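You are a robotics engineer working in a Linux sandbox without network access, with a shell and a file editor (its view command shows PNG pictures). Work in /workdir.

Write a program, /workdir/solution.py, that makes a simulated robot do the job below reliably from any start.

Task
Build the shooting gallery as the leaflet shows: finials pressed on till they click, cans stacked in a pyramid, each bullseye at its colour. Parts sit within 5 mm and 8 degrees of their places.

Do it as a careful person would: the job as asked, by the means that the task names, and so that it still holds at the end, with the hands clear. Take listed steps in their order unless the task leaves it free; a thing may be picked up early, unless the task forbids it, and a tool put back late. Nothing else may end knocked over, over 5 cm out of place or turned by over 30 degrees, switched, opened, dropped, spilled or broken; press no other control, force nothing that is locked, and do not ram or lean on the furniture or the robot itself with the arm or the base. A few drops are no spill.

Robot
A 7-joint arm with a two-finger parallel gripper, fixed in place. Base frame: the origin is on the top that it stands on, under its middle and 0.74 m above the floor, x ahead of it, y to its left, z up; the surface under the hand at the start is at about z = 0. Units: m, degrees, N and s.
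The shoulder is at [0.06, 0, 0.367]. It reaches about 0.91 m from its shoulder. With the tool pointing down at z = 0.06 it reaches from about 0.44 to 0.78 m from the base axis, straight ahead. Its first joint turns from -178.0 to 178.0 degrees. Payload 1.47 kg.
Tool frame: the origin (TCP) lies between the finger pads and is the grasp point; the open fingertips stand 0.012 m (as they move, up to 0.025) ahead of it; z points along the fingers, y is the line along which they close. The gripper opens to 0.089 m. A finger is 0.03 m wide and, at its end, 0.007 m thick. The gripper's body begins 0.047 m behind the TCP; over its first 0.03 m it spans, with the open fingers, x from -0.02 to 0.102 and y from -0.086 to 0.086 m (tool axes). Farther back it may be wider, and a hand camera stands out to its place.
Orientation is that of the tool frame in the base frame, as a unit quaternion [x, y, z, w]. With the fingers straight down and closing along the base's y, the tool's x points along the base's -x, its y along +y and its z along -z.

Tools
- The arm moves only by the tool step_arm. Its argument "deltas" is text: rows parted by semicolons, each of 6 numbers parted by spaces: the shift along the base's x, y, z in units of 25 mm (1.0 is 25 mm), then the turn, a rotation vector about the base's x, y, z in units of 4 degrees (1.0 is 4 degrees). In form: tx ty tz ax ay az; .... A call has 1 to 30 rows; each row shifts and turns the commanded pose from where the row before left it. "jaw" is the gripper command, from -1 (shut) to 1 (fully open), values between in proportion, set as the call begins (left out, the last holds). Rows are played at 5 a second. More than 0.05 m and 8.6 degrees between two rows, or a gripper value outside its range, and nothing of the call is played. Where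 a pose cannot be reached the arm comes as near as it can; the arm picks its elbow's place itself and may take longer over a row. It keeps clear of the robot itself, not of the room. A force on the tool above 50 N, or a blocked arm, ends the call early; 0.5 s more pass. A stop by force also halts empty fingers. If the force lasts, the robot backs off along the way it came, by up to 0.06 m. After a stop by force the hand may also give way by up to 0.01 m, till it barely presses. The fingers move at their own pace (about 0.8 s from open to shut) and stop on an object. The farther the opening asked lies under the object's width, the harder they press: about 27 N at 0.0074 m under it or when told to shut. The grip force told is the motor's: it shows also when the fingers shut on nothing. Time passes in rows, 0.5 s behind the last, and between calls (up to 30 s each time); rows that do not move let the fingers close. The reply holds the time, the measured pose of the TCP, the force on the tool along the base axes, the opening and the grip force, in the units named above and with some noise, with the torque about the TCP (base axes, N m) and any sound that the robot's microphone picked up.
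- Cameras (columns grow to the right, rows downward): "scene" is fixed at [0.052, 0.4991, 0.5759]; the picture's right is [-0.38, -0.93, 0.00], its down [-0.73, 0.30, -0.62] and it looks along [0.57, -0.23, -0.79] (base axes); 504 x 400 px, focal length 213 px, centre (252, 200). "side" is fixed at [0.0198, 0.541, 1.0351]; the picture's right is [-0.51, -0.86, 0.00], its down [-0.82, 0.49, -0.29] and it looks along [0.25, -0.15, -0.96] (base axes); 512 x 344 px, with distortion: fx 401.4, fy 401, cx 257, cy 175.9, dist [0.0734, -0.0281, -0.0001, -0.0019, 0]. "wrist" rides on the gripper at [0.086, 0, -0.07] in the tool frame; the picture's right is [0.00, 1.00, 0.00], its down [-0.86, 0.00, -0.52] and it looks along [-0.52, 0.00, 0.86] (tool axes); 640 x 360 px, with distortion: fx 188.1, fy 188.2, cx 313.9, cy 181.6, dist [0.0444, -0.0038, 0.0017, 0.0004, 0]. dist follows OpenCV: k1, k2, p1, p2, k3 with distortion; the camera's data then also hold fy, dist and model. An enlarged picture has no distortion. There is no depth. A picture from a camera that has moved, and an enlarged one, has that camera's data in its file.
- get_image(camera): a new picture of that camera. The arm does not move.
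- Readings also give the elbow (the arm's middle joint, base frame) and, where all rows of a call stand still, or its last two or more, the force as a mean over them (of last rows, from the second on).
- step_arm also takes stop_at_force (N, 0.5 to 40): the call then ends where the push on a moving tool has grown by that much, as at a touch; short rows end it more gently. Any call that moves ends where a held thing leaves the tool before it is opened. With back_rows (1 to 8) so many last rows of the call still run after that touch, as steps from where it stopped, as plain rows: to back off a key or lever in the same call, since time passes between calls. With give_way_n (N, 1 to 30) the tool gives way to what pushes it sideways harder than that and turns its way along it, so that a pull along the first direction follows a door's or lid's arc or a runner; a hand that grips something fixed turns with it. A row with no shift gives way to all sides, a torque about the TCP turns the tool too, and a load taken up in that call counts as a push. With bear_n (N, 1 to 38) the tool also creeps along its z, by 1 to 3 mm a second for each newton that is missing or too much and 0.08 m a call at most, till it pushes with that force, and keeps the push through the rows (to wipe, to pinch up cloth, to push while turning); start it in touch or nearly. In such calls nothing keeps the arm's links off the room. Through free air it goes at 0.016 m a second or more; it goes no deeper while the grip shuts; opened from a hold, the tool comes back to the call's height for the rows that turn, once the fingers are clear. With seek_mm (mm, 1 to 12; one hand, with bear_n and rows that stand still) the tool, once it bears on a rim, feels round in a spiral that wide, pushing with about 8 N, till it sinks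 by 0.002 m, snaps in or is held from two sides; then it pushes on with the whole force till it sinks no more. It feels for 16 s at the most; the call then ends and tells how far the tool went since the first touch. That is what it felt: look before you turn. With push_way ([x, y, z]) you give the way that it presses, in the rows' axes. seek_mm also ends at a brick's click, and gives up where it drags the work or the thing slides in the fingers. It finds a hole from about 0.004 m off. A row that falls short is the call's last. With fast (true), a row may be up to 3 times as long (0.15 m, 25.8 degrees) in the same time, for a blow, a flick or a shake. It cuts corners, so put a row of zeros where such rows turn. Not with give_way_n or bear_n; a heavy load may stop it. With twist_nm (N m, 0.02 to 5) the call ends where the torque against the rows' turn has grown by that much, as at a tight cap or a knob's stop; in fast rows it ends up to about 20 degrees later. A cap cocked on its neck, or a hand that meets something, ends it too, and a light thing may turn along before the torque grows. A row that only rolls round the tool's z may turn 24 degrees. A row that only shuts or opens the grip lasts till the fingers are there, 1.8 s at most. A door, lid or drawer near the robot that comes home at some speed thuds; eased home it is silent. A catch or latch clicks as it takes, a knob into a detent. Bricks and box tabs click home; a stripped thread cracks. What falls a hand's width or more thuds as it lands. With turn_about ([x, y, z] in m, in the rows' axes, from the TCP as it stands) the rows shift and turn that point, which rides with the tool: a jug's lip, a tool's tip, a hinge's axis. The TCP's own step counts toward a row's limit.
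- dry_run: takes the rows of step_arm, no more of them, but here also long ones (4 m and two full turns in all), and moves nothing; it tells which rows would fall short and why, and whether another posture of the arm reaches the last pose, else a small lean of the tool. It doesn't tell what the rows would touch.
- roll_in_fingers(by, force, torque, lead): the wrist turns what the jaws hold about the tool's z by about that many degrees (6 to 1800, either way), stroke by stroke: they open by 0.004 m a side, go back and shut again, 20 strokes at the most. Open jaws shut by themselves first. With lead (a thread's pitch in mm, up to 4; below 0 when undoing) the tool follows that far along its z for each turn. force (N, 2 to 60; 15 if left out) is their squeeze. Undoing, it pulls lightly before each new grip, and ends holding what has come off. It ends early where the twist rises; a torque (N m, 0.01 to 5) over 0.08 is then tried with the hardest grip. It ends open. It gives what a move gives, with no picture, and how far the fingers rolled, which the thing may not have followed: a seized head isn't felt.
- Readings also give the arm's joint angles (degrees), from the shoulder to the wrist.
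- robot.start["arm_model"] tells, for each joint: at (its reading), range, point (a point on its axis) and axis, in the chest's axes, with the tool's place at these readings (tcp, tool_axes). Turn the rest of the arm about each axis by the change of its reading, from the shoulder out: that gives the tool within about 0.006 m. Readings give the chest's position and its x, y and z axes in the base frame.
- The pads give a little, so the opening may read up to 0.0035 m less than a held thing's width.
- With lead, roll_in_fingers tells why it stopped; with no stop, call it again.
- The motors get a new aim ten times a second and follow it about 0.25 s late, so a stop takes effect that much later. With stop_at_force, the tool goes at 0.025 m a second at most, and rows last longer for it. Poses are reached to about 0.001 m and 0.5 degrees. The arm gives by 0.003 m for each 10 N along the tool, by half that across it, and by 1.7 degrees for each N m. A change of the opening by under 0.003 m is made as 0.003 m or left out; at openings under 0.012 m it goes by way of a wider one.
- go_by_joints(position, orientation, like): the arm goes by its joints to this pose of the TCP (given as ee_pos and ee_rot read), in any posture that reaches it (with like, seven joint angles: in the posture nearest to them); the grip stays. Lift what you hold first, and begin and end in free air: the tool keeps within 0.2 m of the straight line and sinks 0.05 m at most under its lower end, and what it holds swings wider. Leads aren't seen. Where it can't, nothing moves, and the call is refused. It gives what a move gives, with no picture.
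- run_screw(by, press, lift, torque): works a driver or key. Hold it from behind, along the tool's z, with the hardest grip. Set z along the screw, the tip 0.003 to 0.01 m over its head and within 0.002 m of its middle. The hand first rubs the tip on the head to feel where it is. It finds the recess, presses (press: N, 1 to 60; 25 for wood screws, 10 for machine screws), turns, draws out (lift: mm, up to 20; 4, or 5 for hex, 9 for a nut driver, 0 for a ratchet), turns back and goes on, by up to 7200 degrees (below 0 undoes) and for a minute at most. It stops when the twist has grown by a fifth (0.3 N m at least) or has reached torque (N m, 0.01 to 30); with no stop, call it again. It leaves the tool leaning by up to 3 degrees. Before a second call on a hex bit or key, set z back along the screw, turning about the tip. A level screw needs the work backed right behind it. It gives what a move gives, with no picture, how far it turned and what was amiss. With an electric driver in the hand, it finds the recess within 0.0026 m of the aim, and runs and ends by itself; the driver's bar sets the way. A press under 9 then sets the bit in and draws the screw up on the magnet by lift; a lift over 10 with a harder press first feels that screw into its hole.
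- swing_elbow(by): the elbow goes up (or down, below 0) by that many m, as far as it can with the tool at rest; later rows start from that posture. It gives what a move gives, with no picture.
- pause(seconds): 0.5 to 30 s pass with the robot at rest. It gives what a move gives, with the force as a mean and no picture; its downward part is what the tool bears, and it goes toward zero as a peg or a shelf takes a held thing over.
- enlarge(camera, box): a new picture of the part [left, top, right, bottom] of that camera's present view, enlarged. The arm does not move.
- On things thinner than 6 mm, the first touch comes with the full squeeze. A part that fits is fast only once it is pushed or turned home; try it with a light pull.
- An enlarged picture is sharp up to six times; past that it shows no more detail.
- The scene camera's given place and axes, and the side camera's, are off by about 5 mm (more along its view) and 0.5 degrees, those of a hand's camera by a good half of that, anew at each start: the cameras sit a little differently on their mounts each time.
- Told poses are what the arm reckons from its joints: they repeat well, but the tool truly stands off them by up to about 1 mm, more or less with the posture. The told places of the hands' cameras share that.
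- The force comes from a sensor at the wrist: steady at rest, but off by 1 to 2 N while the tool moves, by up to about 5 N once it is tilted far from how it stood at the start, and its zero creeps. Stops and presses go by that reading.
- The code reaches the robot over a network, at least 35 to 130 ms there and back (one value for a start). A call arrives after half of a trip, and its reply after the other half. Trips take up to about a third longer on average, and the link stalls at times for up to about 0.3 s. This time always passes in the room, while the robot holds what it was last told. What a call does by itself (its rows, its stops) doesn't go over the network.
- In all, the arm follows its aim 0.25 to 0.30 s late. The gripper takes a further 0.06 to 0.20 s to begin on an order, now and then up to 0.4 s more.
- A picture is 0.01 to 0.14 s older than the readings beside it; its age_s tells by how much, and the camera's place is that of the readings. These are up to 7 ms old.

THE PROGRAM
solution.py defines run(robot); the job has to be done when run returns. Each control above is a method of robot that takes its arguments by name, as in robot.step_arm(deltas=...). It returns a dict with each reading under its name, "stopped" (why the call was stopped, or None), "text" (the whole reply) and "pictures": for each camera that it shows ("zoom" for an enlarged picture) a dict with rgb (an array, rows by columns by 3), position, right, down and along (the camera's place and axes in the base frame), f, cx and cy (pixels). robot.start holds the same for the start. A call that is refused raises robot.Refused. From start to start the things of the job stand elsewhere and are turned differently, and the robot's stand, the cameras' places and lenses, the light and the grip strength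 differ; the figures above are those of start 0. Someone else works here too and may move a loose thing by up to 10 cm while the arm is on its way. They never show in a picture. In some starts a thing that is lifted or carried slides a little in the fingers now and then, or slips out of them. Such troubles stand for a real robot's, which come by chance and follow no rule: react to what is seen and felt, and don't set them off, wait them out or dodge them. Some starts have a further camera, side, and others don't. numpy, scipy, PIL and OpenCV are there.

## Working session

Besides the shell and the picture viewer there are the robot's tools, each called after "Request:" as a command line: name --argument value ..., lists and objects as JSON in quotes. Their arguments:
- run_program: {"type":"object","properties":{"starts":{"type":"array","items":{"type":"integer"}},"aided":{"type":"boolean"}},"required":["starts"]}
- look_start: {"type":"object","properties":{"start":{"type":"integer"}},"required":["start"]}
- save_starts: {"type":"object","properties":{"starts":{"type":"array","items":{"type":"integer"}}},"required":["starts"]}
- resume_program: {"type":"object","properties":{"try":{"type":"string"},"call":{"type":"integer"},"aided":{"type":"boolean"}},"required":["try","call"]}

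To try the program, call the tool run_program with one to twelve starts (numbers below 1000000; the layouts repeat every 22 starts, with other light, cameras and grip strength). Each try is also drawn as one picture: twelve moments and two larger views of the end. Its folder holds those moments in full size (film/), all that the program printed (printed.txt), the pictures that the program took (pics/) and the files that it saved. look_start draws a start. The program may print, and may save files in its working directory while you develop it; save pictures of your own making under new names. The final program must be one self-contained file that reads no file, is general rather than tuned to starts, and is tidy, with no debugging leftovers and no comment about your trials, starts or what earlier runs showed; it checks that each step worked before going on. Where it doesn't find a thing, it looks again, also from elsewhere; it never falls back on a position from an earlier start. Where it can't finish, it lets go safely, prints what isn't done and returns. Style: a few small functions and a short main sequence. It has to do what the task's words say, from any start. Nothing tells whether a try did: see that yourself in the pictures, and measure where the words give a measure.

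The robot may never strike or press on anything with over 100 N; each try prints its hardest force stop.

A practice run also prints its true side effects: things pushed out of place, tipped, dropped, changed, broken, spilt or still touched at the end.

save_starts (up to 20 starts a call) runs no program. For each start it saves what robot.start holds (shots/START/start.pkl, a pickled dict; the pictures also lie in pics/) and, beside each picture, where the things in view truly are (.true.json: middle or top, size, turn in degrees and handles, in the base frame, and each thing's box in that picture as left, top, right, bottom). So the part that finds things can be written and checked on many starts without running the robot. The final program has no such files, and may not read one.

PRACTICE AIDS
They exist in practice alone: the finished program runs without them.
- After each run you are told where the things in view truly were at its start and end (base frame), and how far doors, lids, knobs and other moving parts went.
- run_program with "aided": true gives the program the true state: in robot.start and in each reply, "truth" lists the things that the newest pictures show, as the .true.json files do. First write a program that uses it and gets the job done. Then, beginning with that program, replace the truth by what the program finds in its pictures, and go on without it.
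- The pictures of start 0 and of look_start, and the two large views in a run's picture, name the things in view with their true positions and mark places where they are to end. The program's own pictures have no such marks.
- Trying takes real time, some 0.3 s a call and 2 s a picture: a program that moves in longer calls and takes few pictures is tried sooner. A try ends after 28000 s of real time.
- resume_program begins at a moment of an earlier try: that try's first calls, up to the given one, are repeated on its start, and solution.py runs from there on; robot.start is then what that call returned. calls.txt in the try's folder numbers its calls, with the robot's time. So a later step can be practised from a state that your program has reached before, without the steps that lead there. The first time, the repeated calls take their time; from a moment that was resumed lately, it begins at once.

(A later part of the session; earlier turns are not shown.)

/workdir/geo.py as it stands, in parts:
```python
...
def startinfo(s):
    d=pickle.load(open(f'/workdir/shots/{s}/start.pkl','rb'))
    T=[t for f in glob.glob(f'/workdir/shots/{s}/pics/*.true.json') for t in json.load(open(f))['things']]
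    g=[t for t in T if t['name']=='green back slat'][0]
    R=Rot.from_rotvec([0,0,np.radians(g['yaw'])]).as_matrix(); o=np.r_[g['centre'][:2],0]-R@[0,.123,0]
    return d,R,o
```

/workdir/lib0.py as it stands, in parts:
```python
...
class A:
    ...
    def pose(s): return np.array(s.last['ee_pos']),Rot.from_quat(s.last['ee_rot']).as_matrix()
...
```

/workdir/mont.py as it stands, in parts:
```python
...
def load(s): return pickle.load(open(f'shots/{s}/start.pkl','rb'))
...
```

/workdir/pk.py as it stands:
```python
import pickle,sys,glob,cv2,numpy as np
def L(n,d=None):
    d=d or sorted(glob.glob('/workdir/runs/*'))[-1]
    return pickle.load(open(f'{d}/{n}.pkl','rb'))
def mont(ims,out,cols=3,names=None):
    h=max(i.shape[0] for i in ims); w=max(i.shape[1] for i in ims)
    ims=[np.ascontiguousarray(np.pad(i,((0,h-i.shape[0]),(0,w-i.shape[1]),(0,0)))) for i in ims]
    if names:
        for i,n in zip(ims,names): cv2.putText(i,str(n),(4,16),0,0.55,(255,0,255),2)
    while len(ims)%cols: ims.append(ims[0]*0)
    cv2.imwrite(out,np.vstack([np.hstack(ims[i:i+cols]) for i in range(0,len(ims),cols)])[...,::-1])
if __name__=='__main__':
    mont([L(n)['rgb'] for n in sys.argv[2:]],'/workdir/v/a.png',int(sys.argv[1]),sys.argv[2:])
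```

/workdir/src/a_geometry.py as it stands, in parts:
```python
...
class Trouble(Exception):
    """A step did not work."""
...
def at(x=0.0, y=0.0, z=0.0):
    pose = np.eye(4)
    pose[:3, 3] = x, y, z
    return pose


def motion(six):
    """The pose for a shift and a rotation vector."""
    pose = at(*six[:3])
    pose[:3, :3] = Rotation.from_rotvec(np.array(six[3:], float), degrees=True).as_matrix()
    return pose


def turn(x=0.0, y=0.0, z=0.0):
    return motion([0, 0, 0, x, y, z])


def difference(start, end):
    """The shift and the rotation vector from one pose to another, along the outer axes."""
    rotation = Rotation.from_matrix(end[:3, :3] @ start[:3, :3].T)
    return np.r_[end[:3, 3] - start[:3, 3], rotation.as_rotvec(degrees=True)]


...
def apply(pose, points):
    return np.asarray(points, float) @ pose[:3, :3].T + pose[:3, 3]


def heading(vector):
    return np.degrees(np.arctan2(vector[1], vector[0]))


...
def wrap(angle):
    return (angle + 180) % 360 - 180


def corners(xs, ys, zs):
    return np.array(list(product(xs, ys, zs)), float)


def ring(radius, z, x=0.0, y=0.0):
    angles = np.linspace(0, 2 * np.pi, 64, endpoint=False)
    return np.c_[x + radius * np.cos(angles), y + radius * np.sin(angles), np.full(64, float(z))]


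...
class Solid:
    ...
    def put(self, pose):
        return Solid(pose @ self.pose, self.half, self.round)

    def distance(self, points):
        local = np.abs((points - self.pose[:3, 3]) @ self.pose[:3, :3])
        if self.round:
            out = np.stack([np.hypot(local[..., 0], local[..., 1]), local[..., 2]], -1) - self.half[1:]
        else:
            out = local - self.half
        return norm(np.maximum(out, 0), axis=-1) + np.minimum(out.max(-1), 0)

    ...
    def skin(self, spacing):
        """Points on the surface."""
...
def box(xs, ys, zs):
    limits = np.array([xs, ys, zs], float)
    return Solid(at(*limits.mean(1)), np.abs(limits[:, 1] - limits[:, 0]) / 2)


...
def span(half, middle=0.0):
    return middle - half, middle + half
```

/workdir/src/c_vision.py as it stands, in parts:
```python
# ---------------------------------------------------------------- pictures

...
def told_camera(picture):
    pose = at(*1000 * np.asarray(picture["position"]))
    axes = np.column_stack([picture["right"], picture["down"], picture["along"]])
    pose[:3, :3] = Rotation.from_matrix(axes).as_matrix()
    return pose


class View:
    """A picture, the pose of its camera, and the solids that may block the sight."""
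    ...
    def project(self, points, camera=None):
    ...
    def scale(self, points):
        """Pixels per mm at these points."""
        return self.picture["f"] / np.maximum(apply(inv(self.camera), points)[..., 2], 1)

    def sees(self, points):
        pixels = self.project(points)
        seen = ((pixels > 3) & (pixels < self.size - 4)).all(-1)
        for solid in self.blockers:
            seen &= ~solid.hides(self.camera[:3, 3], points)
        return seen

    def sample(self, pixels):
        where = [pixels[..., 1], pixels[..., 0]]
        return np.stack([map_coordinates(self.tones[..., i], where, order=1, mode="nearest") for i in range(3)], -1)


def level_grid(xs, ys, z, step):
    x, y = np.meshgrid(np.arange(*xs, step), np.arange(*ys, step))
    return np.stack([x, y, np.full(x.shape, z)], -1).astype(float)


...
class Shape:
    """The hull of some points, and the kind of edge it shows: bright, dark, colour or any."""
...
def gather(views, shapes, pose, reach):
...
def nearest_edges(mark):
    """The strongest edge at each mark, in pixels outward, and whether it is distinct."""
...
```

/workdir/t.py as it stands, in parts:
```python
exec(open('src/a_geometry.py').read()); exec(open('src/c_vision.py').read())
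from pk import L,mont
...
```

View /workdir/v/a.png

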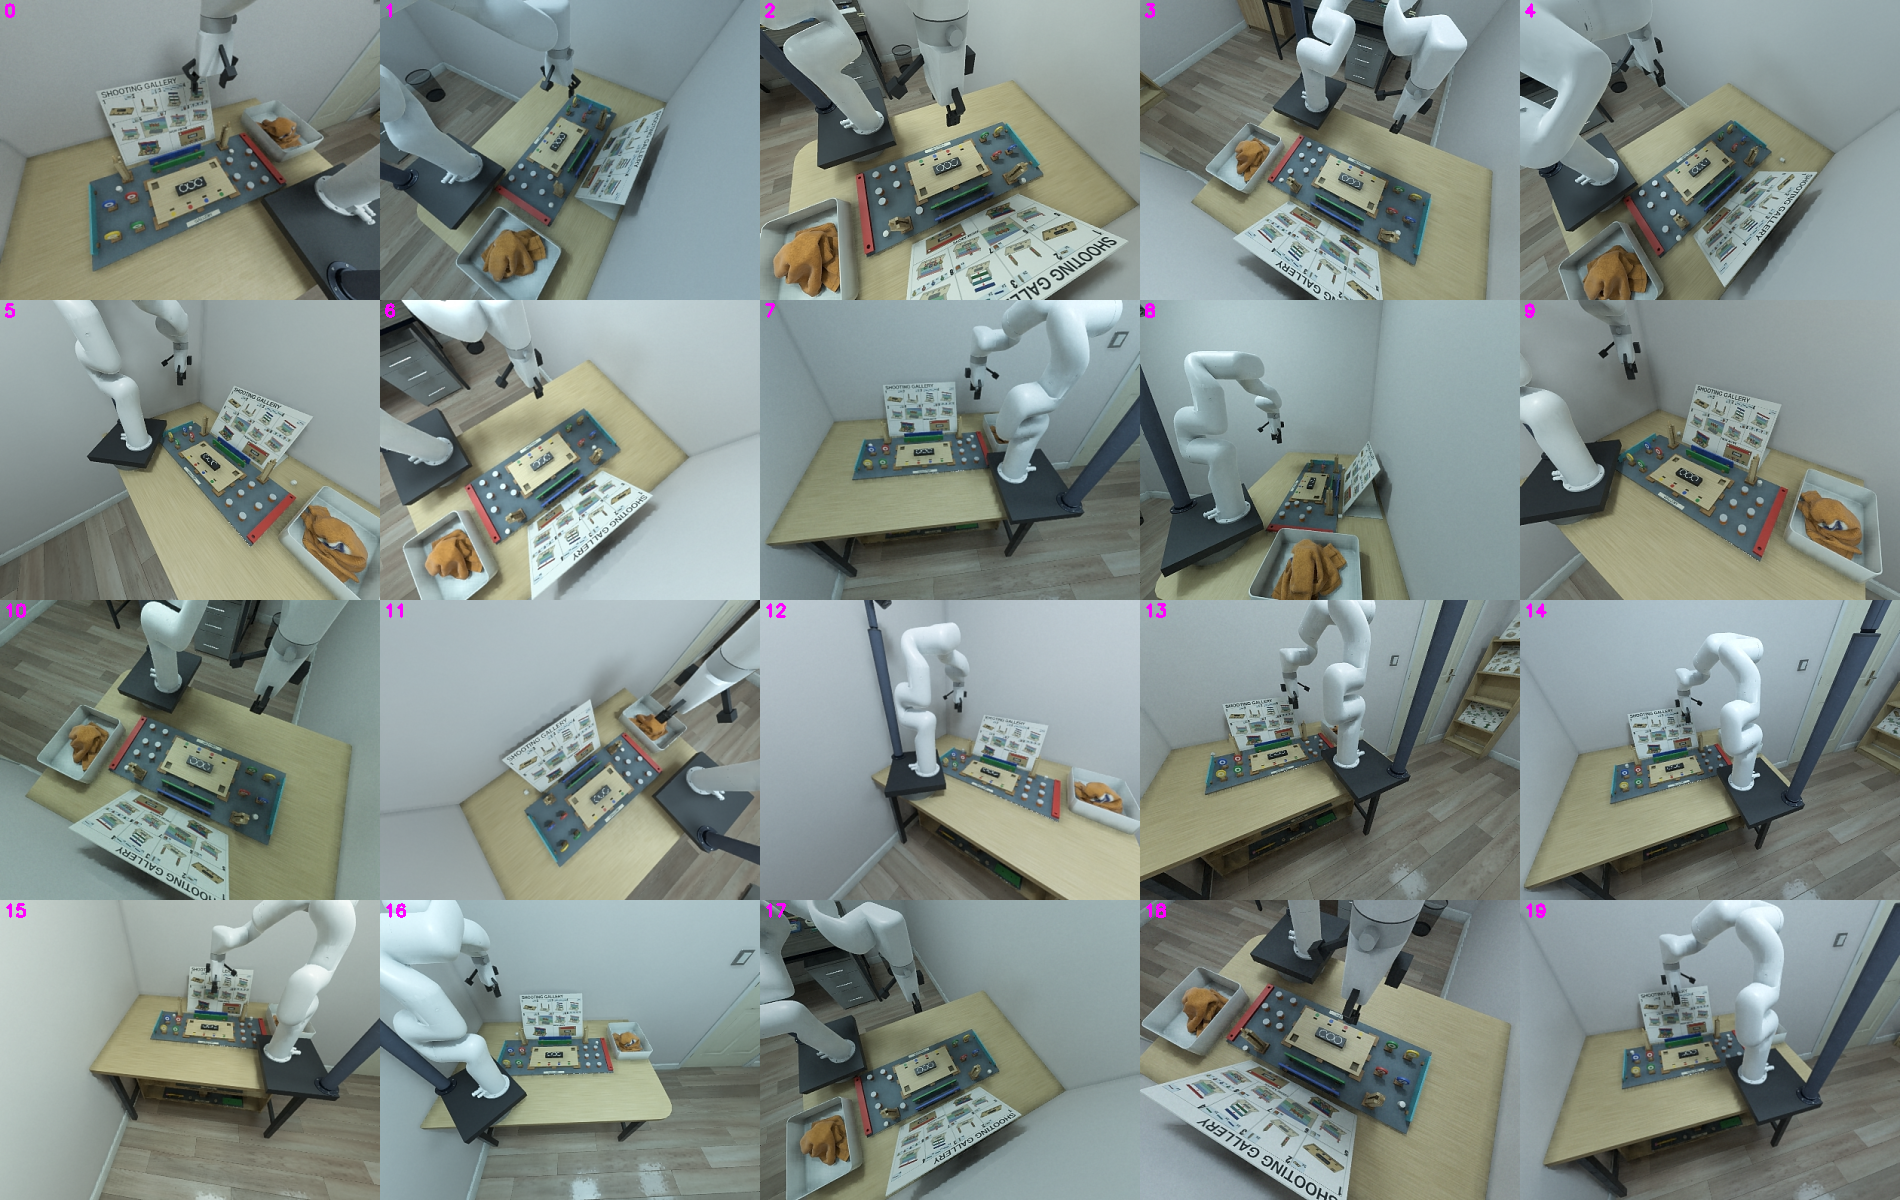

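```bash
cd /workdir; cat > t3.py <<'E'
exec(open('src/a_geometry.py').read()); exec(open('src/c_vision.py').read())
from geo import startinfo; import time
np.set_printoptions(precision=2,suppress=True,linewidth=150)
def correlate(layer, points, weights, step):
    cells=np.rint(points[:,:2]/step).astype(int); reach=np.abs(cells).max()
    kernel=np.zeros((2*reach+1,)*2,np.float32)
    np.add.at(kernel,(cells[:,1]+reach,cells[:,0]+reach),weights)
    return cv2.filter2D(layer,-1,kernel,borderType=cv2.BORDER_CONSTANT)
def find_kit(view):
    grid=level_grid((-900,900),(-900,900),20,6)
    t=view.sample(view.project(grid)); seen=view.sees(grid)
    layer=np.where(seen,np.tanh(5*(t[...,2]-np.median(t[seen][:,2])-0.0)),0).astype(np.float32)
    pts=level_grid((-345,350),(-120,175),0,6).reshape(-1,3)
    wood=(box(span(150),span(85),span(1)).distance(pts)<0)&(box(span(54),span(18),span(1)).distance(pts)>0)
    w=np.where(wood,1/wood.sum(),-1/(~wood).sum())
    rim=level_grid((-380,385),(-155,0),0,6).reshape(-1,3); rim=rim[(np.abs(rim[:,0])>355)|(rim[:,1]<-127)]
    pts=np.r_[pts,rim]; w=np.r_[np.where(wood,w*.7,w),np.full(len(rim),.3/len(rim))]
    out=[]
    for yaw in range(-180,180,3):
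        s=correlate(layer,apply(turn(z=yaw),pts),w,6); i=np.unravel_index(s.argmax(),s.shape); out.append((s[i],yaw,grid[i][:2]))
    return sorted(out,key=lambda o:-o[0])
for s in range(20):
    d,R,o=startinfo(s); p=d['pictures']['scene']; t=time.time()
    out=find_kit(View(p,told_camera(p))); yaw=heading(R[:,0]); b=out[0]
    sec=[c for c in out if abs(wrap(c[1]-b[1]))>30][0]
    print(s,round(b[0],2),round(wrap(b[1]-yaw)),b[2]-o[:2]*1000,'second',round(sec[0],2),round(wrap(sec[1]-yaw)),round(time.time()-t,1))
E
python3 t3.py
```

```text
0 0.95 0 [1. 7.] second 0.67 174 0.6
1 0.97 0 [13.  3.] second 0.62 -180 0.6
2 0.99 0 [11. -1.] second 0.6 -180 0.6
3 1.01 0 [ 7. -1.] second 0.68 135 0.8
4 0.95 0 [ 7. -3.] second 0.58 -180 0.7
5 0.86 0 [0.97 0.97] second 0.6 177 0.6
6 0.99 0 [ 7. -1.] second 0.57 -69 0.6
7 0.79 0 [17.  3.] second 0.63 177 0.6
8 0.83 0 [27.97 32.03] second 0.56 -105 0.6
9 0.89 0 [-5.03  6.97] second 0.64 177 0.6
10 0.99 0 [ 9. -1.] second 0.58 60 0.6
11 1.05 0 [1. 1.] second 0.61 -180 0.6
12 0.67 0 [-17.03  -5.03] second 0.6 -180 0.6
13 0.69 0 [ 9. 17.] second 0.61 177 0.6
14 0.78 0 [ 3. -1.] second 0.66 177 0.6
15 0.71 0 [7. 9.] second 0.6 -180 0.6
16 0.81 0 [ 0.97 -5.03] second 0.63 -177 0.6
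17 0.96 0 [ 1. -3.] second 0.59 -66 0.6
18 0.95 0 [-1.  5.] second 0.58 -63 0.6
19 0.78 3 [-7. -7.] second 0.68 177 0.6
```

```bash
cd /workdir; cat > src/d_arm.py <<'E'
# ---------------------------------------------------------------- the arm

TOOL = at(z=25) @ turn(x=180)
WIDEST = 88.8
SHOULDER = np.array([60.0, 0.0, 367.0])


def finger_solids(opening):
    half = opening / 2
    rise = (half - 10) ** 2 / 91
    pieces = [(15.5, 0, 7.5, 0, 39), (9, 7.5, 13.5, 8, 39), (14, 4, 17, 39, 72)]
    return [box(span(x), (side * (half + inner), side * (half + outer)), (rise + low, rise + high))
            for side in (-1, 1) for x, inner, outer, low, high in pieces]


@lru_cache
def hand_cloud(opening):
    """Points on the hand, with the radius of the ball that each stands for."""
    half = opening / 2
    rise = (half - 10) ** 2 / 91
    elbow = [np.interp(opening, [6, 25, 40, 89], values) for values in ([56, 65, 70, 87], [64, 68, 72, 92])]
    joints = np.array([(half + 15, rise + 42), (half + 26, rise + 55), elbow, (52, elbow[1] + 30)])
    link = np.concatenate([np.linspace(a, b, 6) for a, b in zip(joints, joints[1:])])
    fine = [solid.skin(6) for solid in finger_solids(opening)]
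    fine += [np.c_[np.full(len(link), x), side * link[:, 0], link[:, 1]] for x in (-7, 7) for side in (-1, 1)]
    fine.append(box(span(14), span(14), span(14)).put(at(92, 0, 107) @ turn(y=36)).skin(7))
    coarse = [box((-20, 27), span(52), (72, 105)), box((-33, 37), span(52), (105, 165)),
              box((-58, -30), span(18), (105, 147)), box((35, 90), span(6), (120, 150))]
    fine, coarse = np.concatenate(fine), np.concatenate([solid.skin(13) for solid in coarse])
    wrist = np.linspace([0, 0, 190], [0, 0, 340], 6)
    return np.r_[fine, coarse, wrist], np.repeat([0, 2, 55], [len(fine), len(coarse), len(wrist)])


class Arm:
    """The robot, moved and read in the kit frame."""

    def __init__(self, robot):
        self.robot, self.reading, self.kit = robot, robot.start, np.eye(4)
        self.lens = robot.start["pictures"]["wrist"]
        self.mount = at(86, 0, 95) @ turn(y=31.08) @ turn(z=-90) @ turn(x=180)

    @property
    def hand(self):
        tool = at(*1000 * np.asarray(self.reading["ee_pos"]))
        tool[:3, :3] = Rotation.from_quat(self.reading["ee_rot"]).as_matrix()
        return inv(self.kit) @ tool @ inv(TOOL)

    @property
    def opening(self):
        return 1000 * self.reading["opening"]

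    @property
    def shoulder(self):
        return apply(inv(self.kit), SHOULDER)

    def stretch(self, hand):
        """How far the wrist is from the shoulder."""
        return norm(apply(hand, [0, 0, 272]) - self.shoulder)

    def outward(self, hand):
        return heading(apply(hand, [0, 0, 272]) - self.shoulder)

    def swing(self, hand):
        """How far the camera is turned away from pointing outward. The last joint ends at 175 degrees."""
        return wrap(self.outward(hand) - heading(hand[:, 0]))

    def between(self, start, end, spacing):
        """Poses along the straight line, turning the way that the last joint allows."""
        yaws = [heading(start[:, 0]), heading(end[:, 0])]
        yaw = wrap(self.outward(end) - self.outward(start)) - self.swing(end) + self.swing(start)
        leans = [turn(z=-angle) @ at(*-pose[:3, 3]) @ pose for angle, pose in zip(yaws, (start, end))]
        lean, shift = difference(*leans), end[:3, 3] - start[:3, 3]
        count = int(np.ceil(max(norm(shift) / spacing, (abs(yaw) + norm(lean)) / min(spacing / 3, 8), 1)))
        return [at(*start[:3, 3] + share * shift) @ turn(z=yaws[0] + share * yaw) @ motion(share * lean) @ leans[0]
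                for share in np.arange(1, count + 1) / count]

    def rows(self, poses):
        tools = [self.kit @ pose @ TOOL for pose in [self.hand, *poses]]
        steps = [difference(a, b) / np.repeat([25, 4], 3) for a, b in zip(tools, tools[1:])]
        return [" ".join(f"{value:.4f}" for value in step) for step in steps]

    def play(self, rows, **options):
        """Returns why the robot stopped early, if it did."""
        for first in range(0, len(rows), 30):
            self.reading = self.robot.step_arm(deltas=";".join(rows[first:first + 30]), **options)
            if self.reading["stopped"]:
                return self.reading["stopped"]

    def follow(self, corners, spacing=30, **options):
        legs = [self.between(a, b, spacing) for a, b in zip([self.hand, *corners], corners)]
        return self.play(self.rows([*sum(legs, []), corners[-1]]), **options)

    def reaches(self, poses):
        steps = [pose for a, b in zip([self.hand, *poses], poses) for pose in self.between(a, b, 1000)[::-6][::-1]]
        return "would fall short" not in self.robot.dry_run(deltas=";".join(self.rows(steps)))

    def open_to(self, opening):
        self.play(["0 0 0 0 0 0"] * 3, jaw=float(np.clip(2 * opening / WIDEST - 1, -1, 1)))

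    def wrist_view(self, picture):
        hand = self.hand
        told = inv(self.kit) @ told_camera(picture) @ inv(self.nominal)
        return View(picture, hand @ self.mount, hand, [solid.put(hand) for solid in finger_solids(self.opening + 1)])

    def look(self, points=None):
        """A picture from the hand's camera, enlarged round the points if any are given."""
        size = np.array(self.lens["rgb"].shape[1::-1])
        if points is not None:
            pixels = View(self.lens, self.hand @ self.mount).project(points).clip(0, size)
            half = size * np.clip(((np.ptp(pixels, axis=0) + 16) / size).max(), 1 / 6, 1) / 2
            middle = np.clip((pixels.min(0) + pixels.max(0)) / 2, half, size - half)
        if points is None or half[0] > 0.4 * size[0]:
            return self.wrist_view(self.robot.get_image(camera="wrist")["pictures"]["wrist"])
        frame = [int(value) for value in np.r_[middle - half, middle + half]]
        return self.wrist_view(self.robot.enlarge(camera="wrist", box=frame)["pictures"]["zoom"])


E
cat > t4.py <<'E'
exec(open('src/a_geometry.py').read()); exec(open('src/c_vision.py').read()); exec(open('src/d_arm.py').read())
from pk import L
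import glob,os
np.set_printoptions(precision=3,suppress=True,linewidth=150)
M=at(86, 0, 95) @ turn(y=31.08) @ turn(z=-90) @ turn(x=180); print(M)
for n in ['c270','c270_all','c270_dl','c180','c180_ring','c90','c90_dr','b1_can','e1','p2_top']:
    p=L(n,'runs/005_start0'); T=at(*p['ee'][0]*1000); T[:3,:3]=p['ee'][1]
    C=inv(T@inv(TOOL))@told_camera(p); print(n,difference(M,C),p['f'],p['cx'],p['cy'])
E
python3 t4.py
```

```text
[[ 0.    -0.856 -0.516 86.   ]
 [-1.    -0.    -0.     0.   ]
 [-0.     0.516 -0.856 95.   ]
 [ 0.     0.     0.     1.   ]]
c270 [ 0.711 -0.554  0.13  -0.091  0.12   0.073] 188.1 313.9 181.6
c270_all [ 0.711 -0.554  0.13  -0.085  0.119  0.072] 304.2 320.1 193.7
c270_dl [ 0.617 -0.52   0.13  -0.086  0.123  0.066] 567.4 64.5 311.9
c180 [1.103 0.228 0.356 0.037 0.011 0.037] 188.1 313.9 181.6
c180_ring [1.103 0.228 0.456 0.04  0.011 0.036] 564.3 321.3 184.1
c90 [0.027 0.739 0.238 0.003 0.107 0.011] 188.1 313.9 181.6
c90_dr [0.027 0.739 0.238 0.003 0.107 0.011] 571.1 230.9 38.1
b1_can [ 1.019  0.142 -0.156  0.046 -0.028  0.018] 1126.5 -107.6 182.9
e1 [0.878 0.102 0.001 0.022 0.051 0.005] 566.2 277.8 118.8
p2_top [-0.018  0.528 -0.062  0.049  0.073  0.005] 940.2 216.3 102.8
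```

```bash
cd /workdir; sed -n 2,4p runs/005_start0/log.txt | cut -c1-700; python3 -c "
from pk import L
p=L('c270','runs/005_start0'); print({k:v for k,v in p.items() if k!='rgb'})"; cat runs/006_start0/calls.txt | head -5; ls runs/006_start0/pics | head
```

```text
go [0.42  0.349 0.33 ] {'jaw': 1} -> t: 2.0 | ee_pos: [0.4198, 0.3486, 0.3298] | ee_rot: [0.191, 0.982, 0.001, 0.0] | wrist_force: [0.2, 0.0, 0.0] | mean force: [0.15, -0.05, -0.04] | torque: [-0.01, 0.03, -0.01] | opening: 0.0888 | finger_force: 0.1 | joint angles: [23.7, 6.2, 21.3, 109.6, -2.5, 64.5, -112.1] | elbow: [0.1261, 0.05, 0.653] | joints allow a turn about the tool's z of: [290.0, -60.0] | chest position: [0.0002, -0.0001, 0.3669] | chest axes: [[1.0, 0.0, 0.0], [0.0, 1.0, 0.0], [0.0, 0.0, 1.0]]
go [0.42  0.349 0.33 ] {'jaw': -0.25} -> t: 3.8 | ee_pos: [0.4198, 0.3486, 0.3298] | ee_rot: [0.193, 0.981, 0.001, 0.0] | wrist_force: [0.1, -0.1, -0.1] | mean force: [0.11, -0.01, -0.04] | torque: [0.01, 0.02, -0.01] | opening: 0.0336 | finger_force: 0.1 | joint angles: [23.7, 6.2, 21.3, 109.6, -2.5, 64.5, -111.8] | elbow: [0.1261, 0.05, 0.653] | joints allow a turn about the tool's z of: [290.0, -60.0] | chest position: [0.0002, -0.0001, 0.3669] | chest axes: [[1.0, 0.0, 0.0], [0.0, 1.0, 0.0], [0.0, 0.0, 1.0]]
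go [0.42  0.349 0.33 ] {'jaw': -0.44} -> t: 4.9 | ee_pos: [0.4198, 0.3486, 0.3298] | ee_rot: [0.193, 0.981, 0.001, 0.0] | wrist_force: [0.2, 0.1, 0.0] | mean force: [0.07, 0.01, 0.0] | torque: [-0.02, 0.03, -0.01] | opening: 0.0249 | finger_force: 0.0 | joint angles: [23.7, 6.2, 21.3, 109.6, -2.5, 64.5, -111.8] | elbow: [0.1261, 0.05, 0.653] | joints allow a turn about the tool's z of: [290.0, -60.0] | chest position: [0.0002, -0.0001, 0.3669] | chest axes: [[1.0, 0.0, 0.0], [0.0, 1.0, 0.0], [0.0, 0.0, 1.0]]
{'position': array([0.207 , 0.3658, 0.1902]), 'right': array([-3.438e-01,  9.390e-01,  3.000e-04]), 'down': array([0.8054, 0.2947, 0.5144]), 'along': array([ 0.4829,  0.1771, -0.8576]), 'f': 188.1, 'cx': 313.9, 'cy': 181.6, 'fy': 188.2, 'dist': array([ 0.0444, -0.0038,  0.0017,  0.0004,  0.    ]), 'model': 'radial', 'age_s': 0.049, 'ee': (array([0.2884, 0.3948, 0.1197]), array([[-0.93947063, -0.34261064, -0.00359018],
       [-0.34260264,  0.93947662, -0.00266465],
       [ 0.00428583, -0.00127336, -0.99999001]])), 'opening': 0.0888, 'q': [-14.7, 98.3, 93.6, 124.7, -94.7, 97.7, -90.7]}
1 2.0 s step_arm
2 4.1 s step_arm
3 4.9 s step_arm
4 5.8 s step_arm
5 5.9 s enlarge
000_scene.json
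000_scene.png
000_side.json
000_side.png
000_wrist.json
000_wrist.png
006_zoom.json
006_zoom.png
007_zoom.json
007_zoom.png
```

```bash
cd /workdir; python3 - <<'E'
from pk import *
D='/workdir/runs/006_start0'
mont([L(n,D)['rgb'] for n in ['fl1.00','fr1.00','fl-0.44','fl-0.85','tub0','tub1']],'v/a.png',3)
E
```

```text
(no output)
```

View /workdir/v/a.png

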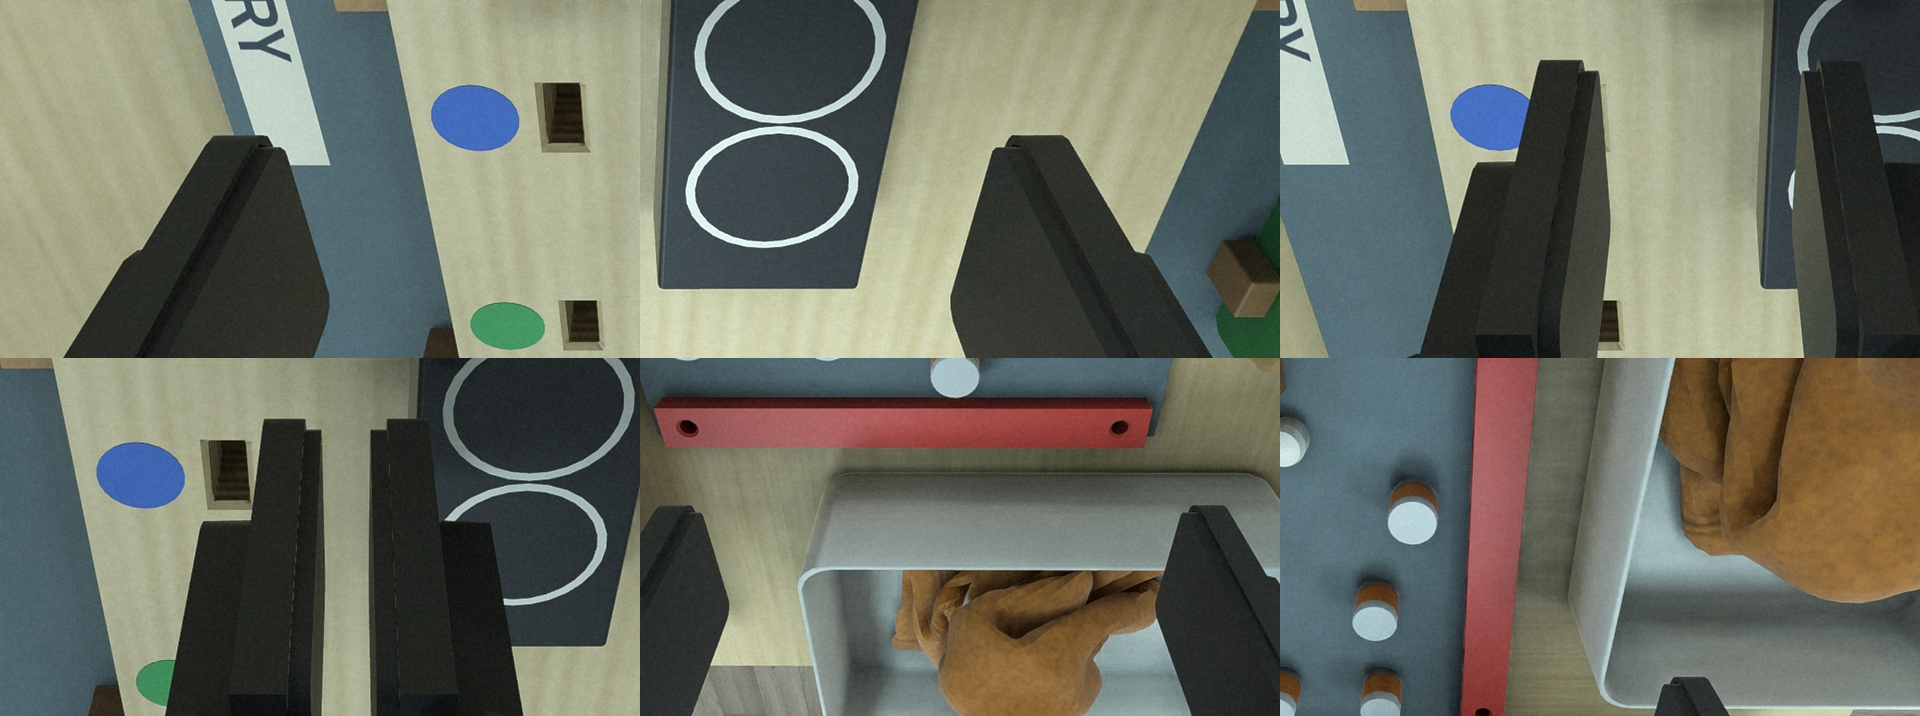

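```bash
cd /workdir; df -h . | tail -1; python3 - <<'E'
import re
s=open('src/d_arm.py').read()
s=s.replace('''        self.mount = at(86, 0, 95) @ turn(y=31.08) @ turn(z=-90) @ turn(x=180)
''','''        self.mount = MOUNT
''').replace('''WIDEST = 88.8
''','''MOUNT = at(86, 0, 95) @ turn(y=31.08) @ turn(z=-90) @ turn(x=180)
WIDEST = 88.8
''').replace('''        told = inv(self.kit) @ told_camera(picture) @ inv(self.nominal)
''','''        hand[:3, :3] = (inv(self.kit) @ told_camera(picture) @ inv(MOUNT))[:3, :3]
''')
open('src/d_arm.py','w').write(s)
E
cat > src/e_setup.py <<'E'
# ---------------------------------------------------------------- finding the board and calibrating the camera

DOTS = {"yellow": -90, "red": -30, "blue": 30, "green": 90}
BOARD_SHAPES = [
    *(Shape(ring(8, 18, x, -68), "colour") for x in DOTS.values()),
    *(Shape(ring(radius, 36, x, -2), edge) for x in (-29, 0, 29) for radius, edge in ((12.5, "dark"), (14.5, "bright"))),
    Shape(corners(span(145), span(80), [18]), "any")]


def correlate(layer, points, weights, step):
    """For each cell of a level grid, the weighted sum of the layer at these offsets."""
    cells = np.rint(points[:, :2] / step).astype(int)
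    reach = np.abs(cells).max()
    kernel = np.zeros((2 * reach + 1, 2 * reach + 1), np.float32)
    np.add.at(kernel, (cells[:, 1] + reach, cells[:, 0] + reach), weights)
    return cv2.filter2D(layer.astype(np.float32), -1, kernel, borderType=cv2.BORDER_CONSTANT)


def board_guesses(view, reach, yaws):
    """Poses at which the view shows a wooden board on a blue mat, the likeliest first."""
    step = reach / 150
    grid = level_grid(span(reach), span(reach), 18, step)
    yellowness, seen = view.sample(view.project(grid))[..., 2], view.sees(grid)
    woodiness = seen * np.tanh(5 * (yellowness - np.percentile(yellowness[seen], [1, 97]).mean()))
    points = level_grid(span(380), (-155, 175), 0, step).reshape(-1, 3)
    mat, board, block = (box(xs, ys, span(1)).distance(points) < 0 for xs, ys in (
        (span(350), (-122, 175)), (span(148), span(83)), (span(54), span(18))))
    areas = [(0.3, ~mat), (0.7, board & ~block), (-0.8, mat & ~board), (-0.2, block)]
    weights = sum(weight * area / area.sum() for weight, area in areas)
    guesses = []
    for yaw in yaws:
        score = correlate(woodiness, apply(turn(z=yaw), points), weights, step)
        x, y, _ = grid.reshape(-1, 3)[score.argmax()]
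        guesses.append((score.max(), at(x, y, 11) @ turn(z=yaw)))
    return [pose for _, pose in sorted(guesses, key=lambda guess: -guess[0])]


def viewpoint(arm, x, y, height, yaw):
    """An upright hand pose within reach from which the camera looks down on this place."""
    hand = at(x, y, height) @ turn(z=yaw) @ at(-30)
    radial = (hand[:3, 3] - arm.shoulder) * [1, 1, 0]
    return at(*radial * (np.clip(norm(radial), 260, 660) / norm(radial) - 1)) @ hand


def find_board(arm):
    """Sets the arm's kit frame from a fixed camera's picture, and checks it from above."""
    for name in ("scene", "side", "wrist"):
        if name not in arm.robot.start["pictures"]:
            continue
        picture = arm.robot.get_image(camera=name)["pictures"][name]
        arm.kit = board_guesses(View(picture, told_camera(picture)), 900, range(-180, 180, 3))[0]
        arm.follow([viewpoint(arm, 0, 0, 270, arm.outward(np.eye(4)))], 45, jaw=1)
        arm.reading = arm.robot.swing_elbow(by=0.4)
        view = arm.look()
        guess = board_guesses(view, 450, np.r_[-6:7:2, 174:187:2])[0] @ at(z=-11)
        pose, quality = fit([view], BOARD_SHAPES, guess, [5, 5, 8, 0, 0, 2])
        print('board', name, difference(np.eye(4), guess), difference(np.eye(4), pose), quality)  # dev
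        if quality > 0.6:
            arm.kit = arm.kit @ pose
            return
    raise Trouble("the base board was not found")


def sightings(view, shapes, pose):
    """Points of the shapes, the pixels at which their edges are seen, and the edges' normals."""
    pose, quality = fit([view], shapes, pose, [4, 4, 4, 0.4, 0.4, 0.6])
    print('sighting', difference(np.eye(4), pose), quality)  # dev
    found = []
    for mark in gather([view], shapes, pose, 0.8):
        shift, distinct = nearest_edges(mark)
        found.append([a[distinct] for a in (mark.points, mark.pixels + shift[:, None] * mark.normals, mark.normals)])
    return [view, *map(np.concatenate, zip(*found))]


def pad_shapes(opening):
    """The tip edges and the far edges of the pads' inner faces, for wide open jaws."""
    def straight(points):
        return (np.abs(points[:, 0]) < 10) & (points[:, 2] < 14) | (points[:, 0] < -14) & (points[:, 2] > 17)
    return [Shape(corners(span(14.7), [side * (opening / 2 + 0.7)], [13.2, 36]), "dark", straight) for side in (-1, 1)]


def calibrate(arm):
    """Works out where the camera sits on the hand, and where the board lies, from three sides."""
    board, pads, shapes = [], [], pad_shapes(arm.opening)
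    for swing in (-100, 0, 100):
        arm.follow([viewpoint(arm, 0, -25, 150, arm.outward(np.eye(4)) - swing)], 45)
        arm.open_to(WIDEST)
        board.append(sightings(arm.look(corners(span(100), (-78, 20), [18])), BOARD_SHAPES, np.eye(4)))
        picture = arm.look(apply(arm.hand, np.concatenate([shape.points for shape in shapes]))).picture
        pads.append(sightings(View(picture, arm.mount), shapes, np.eye(4)))

    def corrections(values):
        return arm.mount @ motion(values[:6]), motion([*values[6:9], 0, 0, values[9]])

    def misses(values):
        mount, kit = corrections(values)
        cameras = [inv(kit) @ view.hand @ mount for view, *_ in board] + [mount] * len(pads)
        gaps = [((view.project(points, camera) - pixels) * normals).sum(1) / view.scale(points) / 0.2
                for (view, points, pixels, normals), camera in zip(board + pads, cameras)]
        return np.concatenate([*gaps, values[:3] / 3, values[3:6] / 0.3])

    start = least_squares(misses, np.zeros(10), loss="soft_l1").x
    result = least_squares(misses, start, loss="cauchy")
    arm.mount, kit = corrections(result.x)
    arm.kit = arm.kit @ kit
    print('calibrated', result.x, 'rms', np.median(np.abs(result.fun)) * 0.2, 'kit', difference(np.eye(4), arm.kit))  # dev


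E
cat > dev_tail.py <<'E'


# ---------------------------------------------------------------- dev wrapper
import pickle as _pk, builtins as _b, traceback as _tb, time as _time
np.set_printoptions(precision=2, suppress=True, linewidth=170)
_run = run
_log = []
_file = None
def print(*a, **k):
    if _file: _b.print(f'[{len(_log)}]', *a, file=_file, flush=True)
    else: _b.print(f'[{len(_log)}]', *a)
def _strip(r):
    r = dict(r)
    if r.get('pictures'): r['pictures'] = {c: {k: v for k, v in p.items() if k != 'rgb'} for c, p in r['pictures'].items()}
    return r
class _Rec:
    def __init__(s, robot): s.r, s.start, s.Refused = robot, robot.start, robot.Refused
    def __getattr__(s, name):
        def call(**k):
            try: r = getattr(s.r, name)(**k)
            except s.Refused as e:
                _log.append((name, k, {'refused': str(e)})); print('REFUSED', name, e); raise
            _log.append((name, k, _strip(r)))
            if r.get('stopped') or any(w in r for w in ('sound', 'heard', 'would fall short')): print('  !', name, {a: b for a, b in r.items() if a not in ('text', 'pictures', 'truth', 'elbow', 'chest position', 'chest axes', 'ee_rot', "joints allow a turn about the tool's z of") and b is not None})
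            return r
        return call
def run(robot):
    global _file
    _file = open('log.txt', 'w'); t = _time.time()
    try: _run(_Rec(robot))
    except Exception: print(_tb.format_exc()); _b.print(_tb.format_exc()[-600:])
    finally:
        _pk.dump((robot.start, _log), open('calls.pkl', 'wb'))
        _b.print('calls', len(_log), 'pictures', sum(bool(r.get('pictures')) for _, _, r in _log), 'real s', round(_time.time() - t))
E
cat > build.py <<'E'
import sys,glob
def source(main='src/z_main.py',dev=True):
    s=''.join(open(f).read() for f in sorted(glob.glob('src/[a-y]_*.py')))+open(main).read()
    if dev: return s+open('dev_tail.py').read()
    return ''.join(l for l in s.splitlines(True) if not l.rstrip().endswith('# dev'))
if __name__=='__main__':
    a=sys.argv[1:]
    s=source(dev=False) if a==['final'] else source(*a)
    compile(s,'solution.py','exec'); open('solution.py','w').write(s); print(len(s.splitlines()),'lines')
E
mkdir -p x; cat > x/survey.py <<'E'
def run(robot):
    arm = Arm(robot)
    find_board(arm)
    calibrate(arm)
    views = []
    for x, y in [(-200, -20), (-260, 170), (-90, 150), (90, 150), (260, 170), (200, -20)]:
        arm.follow([viewpoint(arm, x, y, 220, 90)], 45)
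        views.append(arm.look())
        print(arm.hand[:3, 3], arm.reading['joint angles'])
    _pk.dump(([(v.picture, v.camera, v.hand) for v in views], arm.kit, arm.mount), open('survey.pkl', 'wb'))
E
python3 build.py x/survey.py
```

```text
/dev/vda        252G  1.6G   80G   2% /
589 lines
```

Request:
run_program --starts '[0,4,5]'

```text
start 0: the program ran to its end; ended at 34 s after 28 calls; force stops 0; side effects: none; picture: runs/007_start0/film.png
truly, at the start (base frame, m): grooved post middle [0.423, 0.605, 0.086], turned -90.0 degrees; grooved post middle [0.423, 0.185, 0.086], turned 90.0 degrees; green back slat middle [0.41, 0.395, 0.029], turned -90.0 degrees; teal back slat middle [0.313, 0.73, 0.029], turned 0.0 degrees; blue back slat middle [0.45, 0.395, 0.029], turned -90.0 degrees; red roof beam middle [0.313, 0.06, 0.017], turned 0.0 degrees; yellow bullseye middle [0.223, 0.67, 0.043], turned -90.0 degrees; red bullseye middle [0.323, 0.598, 0.043], turned -90.0 degrees; blue bullseye middle [0.323, 0.67, 0.043], turned -90.0 degrees; green bullseye middle [0.223, 0.598, 0.043], turned -90.0 degrees; orange toy can middle [0.334, 0.203, 0.025], turned -13.0 degrees; orange toy can middle [0.342, 0.104, 0.025], turned -89.0 degrees; orange toy can middle [0.258, 0.217, 0.025], turned 163.0 degrees; orange toy can middle [0.278, 0.126, 0.025], turned -90.0 degrees; orange toy can middle [0.208, 0.192, 0.025], turned -90.0 degrees; orange toy can middle [0.208, 0.126, 0.025], turned -90.0 degrees
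truly, at the end (base frame, m): grooved post middle [0.423, 0.605, 0.086], turned -90.0 degrees; grooved post middle [0.423, 0.185, 0.086], turned 90.0 degrees; green back slat middle [0.41, 0.395, 0.029], turned -90.0 degrees; teal back slat middle [0.313, 0.73, 0.029], turned 0.0 degrees; blue back slat middle [0.45, 0.395, 0.029], turned -90.0 degrees; red roof beam middle [0.313, 0.06, 0.017], turned 0.0 degrees; yellow bullseye middle [0.223, 0.67, 0.043], turned -90.0 degrees; red bullseye middle [0.323, 0.598, 0.043], turned -90.0 degrees; blue bullseye middle [0.323, 0.67, 0.043], turned -90.0 degrees; green bullseye middle [0.223, 0.598, 0.043], turned -90.0 degrees; orange toy can middle [0.334, 0.203, 0.025], turned -13.0 degrees; orange toy can middle [0.342, 0.104, 0.025], turned -89.0 degrees; orange toy can middle [0.258, 0.217, 0.025], turned 163.0 degrees; orange toy can middle [0.278, 0.126, 0.025], turned -90.0 degrees; orange toy can middle [0.208, 0.192, 0.025], turned -90.0 degrees; orange toy can middle [0.208, 0.126, 0.025], turned -90.0 degrees
calls 28 pictures 14 real s 16

start 4: the program ran to its end; ended at 35 s after 28 calls; force stops 0; side effects: none; picture: runs/007_start4/film.png
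truly, at the start (base frame, m): grooved post middle [0.605, -0.373, 0.086], turned -180.0 degrees; grooved post middle [0.185, -0.373, 0.086], turned 0.0 degrees; green back slat middle [0.395, -0.36, 0.029], turned 180.0 degrees; teal back slat middle [0.73, -0.263, 0.029], turned -90.0 degrees; blue back slat middle [0.395, -0.4, 0.029], turned 180.0 degrees; red roof beam middle [0.06, -0.263, 0.017], turned -90.0 degrees; yellow bullseye middle [0.67, -0.173, 0.043], turned 180.0 degrees; red bullseye middle [0.598, -0.273, 0.043], turned 180.0 degrees; blue bullseye middle [0.67, -0.273, 0.043], turned 180.0 degrees; green bullseye middle [0.598, -0.173, 0.043], turned 180.0 degrees; orange toy can middle [0.18, -0.318, 0.025], turned 58.0 degrees; orange toy can middle [0.121, -0.348, 0.025], turned -93.0 degrees; orange toy can middle [0.192, -0.228, 0.025], turned 180.0 degrees; orange toy can middle [0.126, -0.228, 0.025], turned 180.0 degrees; orange toy can middle [0.192, -0.158, 0.025], turned 180.0 degrees; orange toy can middle [0.126, -0.158, 0.025], turned 180.0 degrees
truly, at the end (base frame, m): grooved post middle [0.605, -0.373, 0.086], turned -180.0 degrees; grooved post middle [0.185, -0.373, 0.086], turned 0.0 degrees; green back slat middle [0.395, -0.36, 0.029], turned 180.0 degrees; teal back slat middle [0.73, -0.263, 0.029], turned -90.0 degrees; blue back slat middle [0.395, -0.4, 0.029], turned 180.0 degrees; red roof beam middle [0.06, -0.263, 0.017], turned -90.0 degrees; yellow bullseye middle [0.67, -0.173, 0.043], turned 180.0 degrees; red bullseye middle [0.598, -0.273, 0.043], turned 180.0 degrees; blue bullseye middle [0.67, -0.273, 0.043], turned 180.0 degrees; green bullseye middle [0.598, -0.173, 0.043], turned 180.0 degrees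; orange toy can middle [0.18, -0.318, 0.025], turned 58.0 degrees; orange toy can middle [0.121, -0.348, 0.025], turned -93.0 degrees; orange toy can middle [0.192, -0.228, 0.025], turned 180.0 degrees; orange toy can middle [0.126, -0.228, 0.025], turned 180.0 degrees; orange toy can middle [0.192, -0.158, 0.025], turned 180.0 degrees; orange toy can middle [0.126, -0.158, 0.025], turned 180.0 degrees
calls 28 pictures 14 real s 16

start 5: the program ran to its end; ended at 38 s after 28 calls; force stops 0; side effects: none; picture: runs/007_start5/film.png
truly, at the start (base frame, m): grooved post middle [0.366, 0.232, 0.086], turned -45.0 degrees; grooved post middle [0.663, -0.065, 0.086], turned 135.0 degrees; green back slat middle [0.506, 0.074, 0.029], turned -45.0 degrees; teal back slat middle [0.2, 0.243, 0.029], turned 45.0 degrees; blue back slat middle [0.534, 0.103, 0.029], turned -45.0 degrees; red roof beam middle [0.674, -0.231, 0.017], turned 45.0 degrees; yellow bullseye middle [0.179, 0.136, 0.043], turned -45.0 degrees; red bullseye middle [0.301, 0.156, 0.043], turned -45.0 degrees; blue bullseye middle [0.25, 0.207, 0.043], turned -45.0 degrees; green bullseye middle [0.23, 0.086, 0.043], turned -45.0 degrees; orange toy can middle [0.605, -0.113, 0.025], turned -45.0 degrees; orange toy can middle [0.68, -0.163, 0.025], turned -4.0 degrees; orange toy can middle [0.556, -0.163, 0.025], turned -45.0 degrees; orange toy can middle [0.618, -0.209, 0.025], turned 122.0 degrees; orange toy can middle [0.506, -0.212, 0.025], turned -45.0 degrees; orange toy can middle [0.553, -0.259, 0.025], turned -45.0 degrees
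truly, at the end (base frame, m): grooved post middle [0.366, 0.232, 0.086], turned -45.0 degrees; grooved post middle [0.663, -0.065, 0.086], turned 135.0 degrees; green back slat middle [0.506, 0.074, 0.029], turned -45.0 degrees; teal back slat middle [0.2, 0.243, 0.029], turned 45.0 degrees; blue back slat middle [0.534, 0.103, 0.029], turned -45.0 degrees; red roof beam middle [0.674, -0.231, 0.017], turned 45.0 degrees; yellow bullseye middle [0.179, 0.136, 0.043], turned -45.0 degrees; red bullseye middle [0.301, 0.156, 0.043], turned -45.0 degrees; blue bullseye middle [0.25, 0.207, 0.043], turned -45.0 degrees; green bullseye middle [0.23, 0.086, 0.043], turned -45.0 degrees; orange toy can middle [0.605, -0.113, 0.025], turned -45.0 degrees; orange toy can middle [0.68, -0.163, 0.025], turned -4.0 degrees; orange toy can middle [0.556, -0.163, 0.025], turned -45.0 degrees; orange toy can middle [0.618, -0.209, 0.025], turned 122.0 degrees; orange toy can middle [0.506, -0.212, 0.025], turned -45.0 degrees; orange toy can middle [0.553, -0.259, 0.025], turned -45.0 degrees
calls 28 pictures 14 real s 17
```

```bash
cd /workdir; cat runs/007_start*/log.txt | cut -c1-220; python3 - <<'E'
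import pickle; from pk import mont
V,k,m=pickle.load(open('runs/007_start4/survey.pkl','rb'))
mont([v[0]['rgb'] for v in V],'v/a.png',3)
E
```

```text
[4] board scene [ 9. -9.  0.  0.  0. -2.] [ 8.86 -7.53  3.87 -0.    0.   -2.78] 0.9243243243243243
[7] sighting [-1.55  3.19 -1.38 -0.23  0.25  0.  ] 1.0
[8] sighting [-4.6   0.34  2.7  -0.06 -0.02  0.07] 0.8857142857142857
[11] sighting [ 0.04 -0.83 -1.45  0.15  0.17  0.04] 0.9966216216216216
[12] sighting [-4.57  0.39  2.72 -0.05 -0.03  0.1 ] 0.9154929577464789
[15] sighting [-4.27 -1.29 -1.52  0.04 -0.21 -0.03] 1.0
[16] sighting [-4.55  0.35  2.73 -0.08 -0.05  0.02] 0.971830985915493
[16] calibrated [ 0.83 -6.22  0.49 -0.57 -0.2   0.06 -2.41  0.71 -4.42 -0.15] rms 0.12910470691471942 kit [287.64 395.17  10.45   0.     0.   -89.94]
[18] [-199.64  -50.43  219.95] [52.7, 35.6, 27.8, 83.5, -17.2, 64.9, 83.3]
[20] [-179.88   96.1   220.05] [46.3, 44.7, 23.6, 67.2, -17.4, 71.6, 69.1]
[22] [-90.36 119.45 219.35] [34.8, 30.2, 24.6, 90.9, -13.4, 61.9, 62.7]
[24] [ 90.49 119.46 219.85] [18.8, 3.6, 22.9, 125.6, -2.1, 50.8, 42.9]
[26] [259.66 140.23 220.15] [8.8, -9.3, 11.3, 139.3, 2.2, 49.9, 18.6]
[28] [199.86 -50.41 220.05] [23.9, -40.9, 23.9, 161.4, 18.1, 58.4, 32.3]
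[4] board scene [9. 0. 0. 0. 0. 0.] [ 9.86 -0.38 -1.53 -0.    0.    0.45] 0.8097826086956522
[7] sighting [-4.81  0.9  -2.35  0.05  0.18  0.01] 1.0
[8] sighting [-3.3  -2.26 -4.1   0.   -0.04  0.26] 0.9538461538461539
[11] sighting [-0.55 -1.19 -2.26  0.29  0.04  0.1 ] 0.99
[12] sighting [-3.31 -2.18 -4.03  0.02 -0.04  0.2 ] 0.9090909090909091
[15] sighting [-3.19 -4.94 -2.34  0.14 -0.18 -0.  ] 0.9867549668874173
[16] sighting [-3.29 -2.26 -4.08 -0.02 -0.01  0.23] 0.9230769230769231
[16] calibrated [-1.38 -1.31 -4.81 -0.4  -0.31  0.26 -3.34 -1.94  1.62 -0.36] rms 0.1539577165255939 kit [ 395.46 -237.65   11.09    0.      0.   -179.9 ]
[18] [-199.63  -49.93  220.61] [-12.3, 22.4, -8.1, 99.7, 3.5, 58.2, 68.4]
[20] [-223.08  115.39  219.21] [-26.1, 42.8, -10.2, 67.7, 7.8, 70.0, 53.7]
[22] [-89.89 120.24 220.21] [-29.7, 20.6, -11.7, 102.6, 4.8, 57.4, 47.0]
[24] [ 90.18 119.46 220.21] [-36.1, -1.6, -19.3, 131.0, -0.8, 50.6, 35.2]
[26] [260.34 140.6  219.21] [-46.7, -12.2, -31.5, 140.6, -8.2, 50.1, 17.2]
[28] [183.26 -26.84 220.11] [-43.9, -39.4, -10.3, 162.3, -8.0, 57.2, 42.5]
[4] board scene [6. 0. 0. 0. 0. 0.] [ 6.48  1.35 -0.38 -0.    0.    0.01] 0.9139784946236559
[7] sighting [ 0.06 -3.59 -1.49  0.12  0.01  0.07] 0.9933554817275747
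[8] sighting [-1.22  2.64 -2.16 -0.01 -0.01 -0.05] 0.9552238805970149
[11] sighting [-0.11 -0.01 -1.6   0.03 -0.12 -0.03] 0.9934640522875817
[12] sighting [-1.29  2.57 -2.19 -0.03 -0.02 -0.03] 0.9552238805970149
[15] sighting [ 3.63 -0.67 -1.57 -0.14 -0.01  0.01] 0.9969418960244648
[16] sighting [-1.26  2.68 -2.2  -0.06 -0.01 -0.04] 1.0
[16] calibrated [ 2.76 -0.46 -2.11 -0.39 -0.07 -0.07  1.5  -1.79  0.5   0.03] rms 0.14065948773174874 kit [419.33 -11.95  11.12   0.     0.   -44.96]
[18] [-182.72    1.86  219.88] [30.7, -39.2, -3.6, 162.6, -2.8, 56.6, -15.5]
[20] [-261.19  140.57  219.88] [37.2, -10.5, 7.5, 140.6, 1.8, 49.9, -1.5]
[22] [-89.2  119.1  219.88] [26.0, -7.1, -6.4, 137.1, -0.9, 50.0, -24.8]
[24] [ 90.49 120.51 219.68] [15.2, 12.2, -15.0, 114.5, 4.0, 53.9, -46.8]
[26] [260.04 139.89 220.88] [2.8, 40.2, -17.1, 73.0, 11.8, 68.2, -59.8]
[28] [199.79 -50.15 219.28] [-0.6, 11.4, -22.5, 116.2, 5.3, 53.4, -71.0]
```

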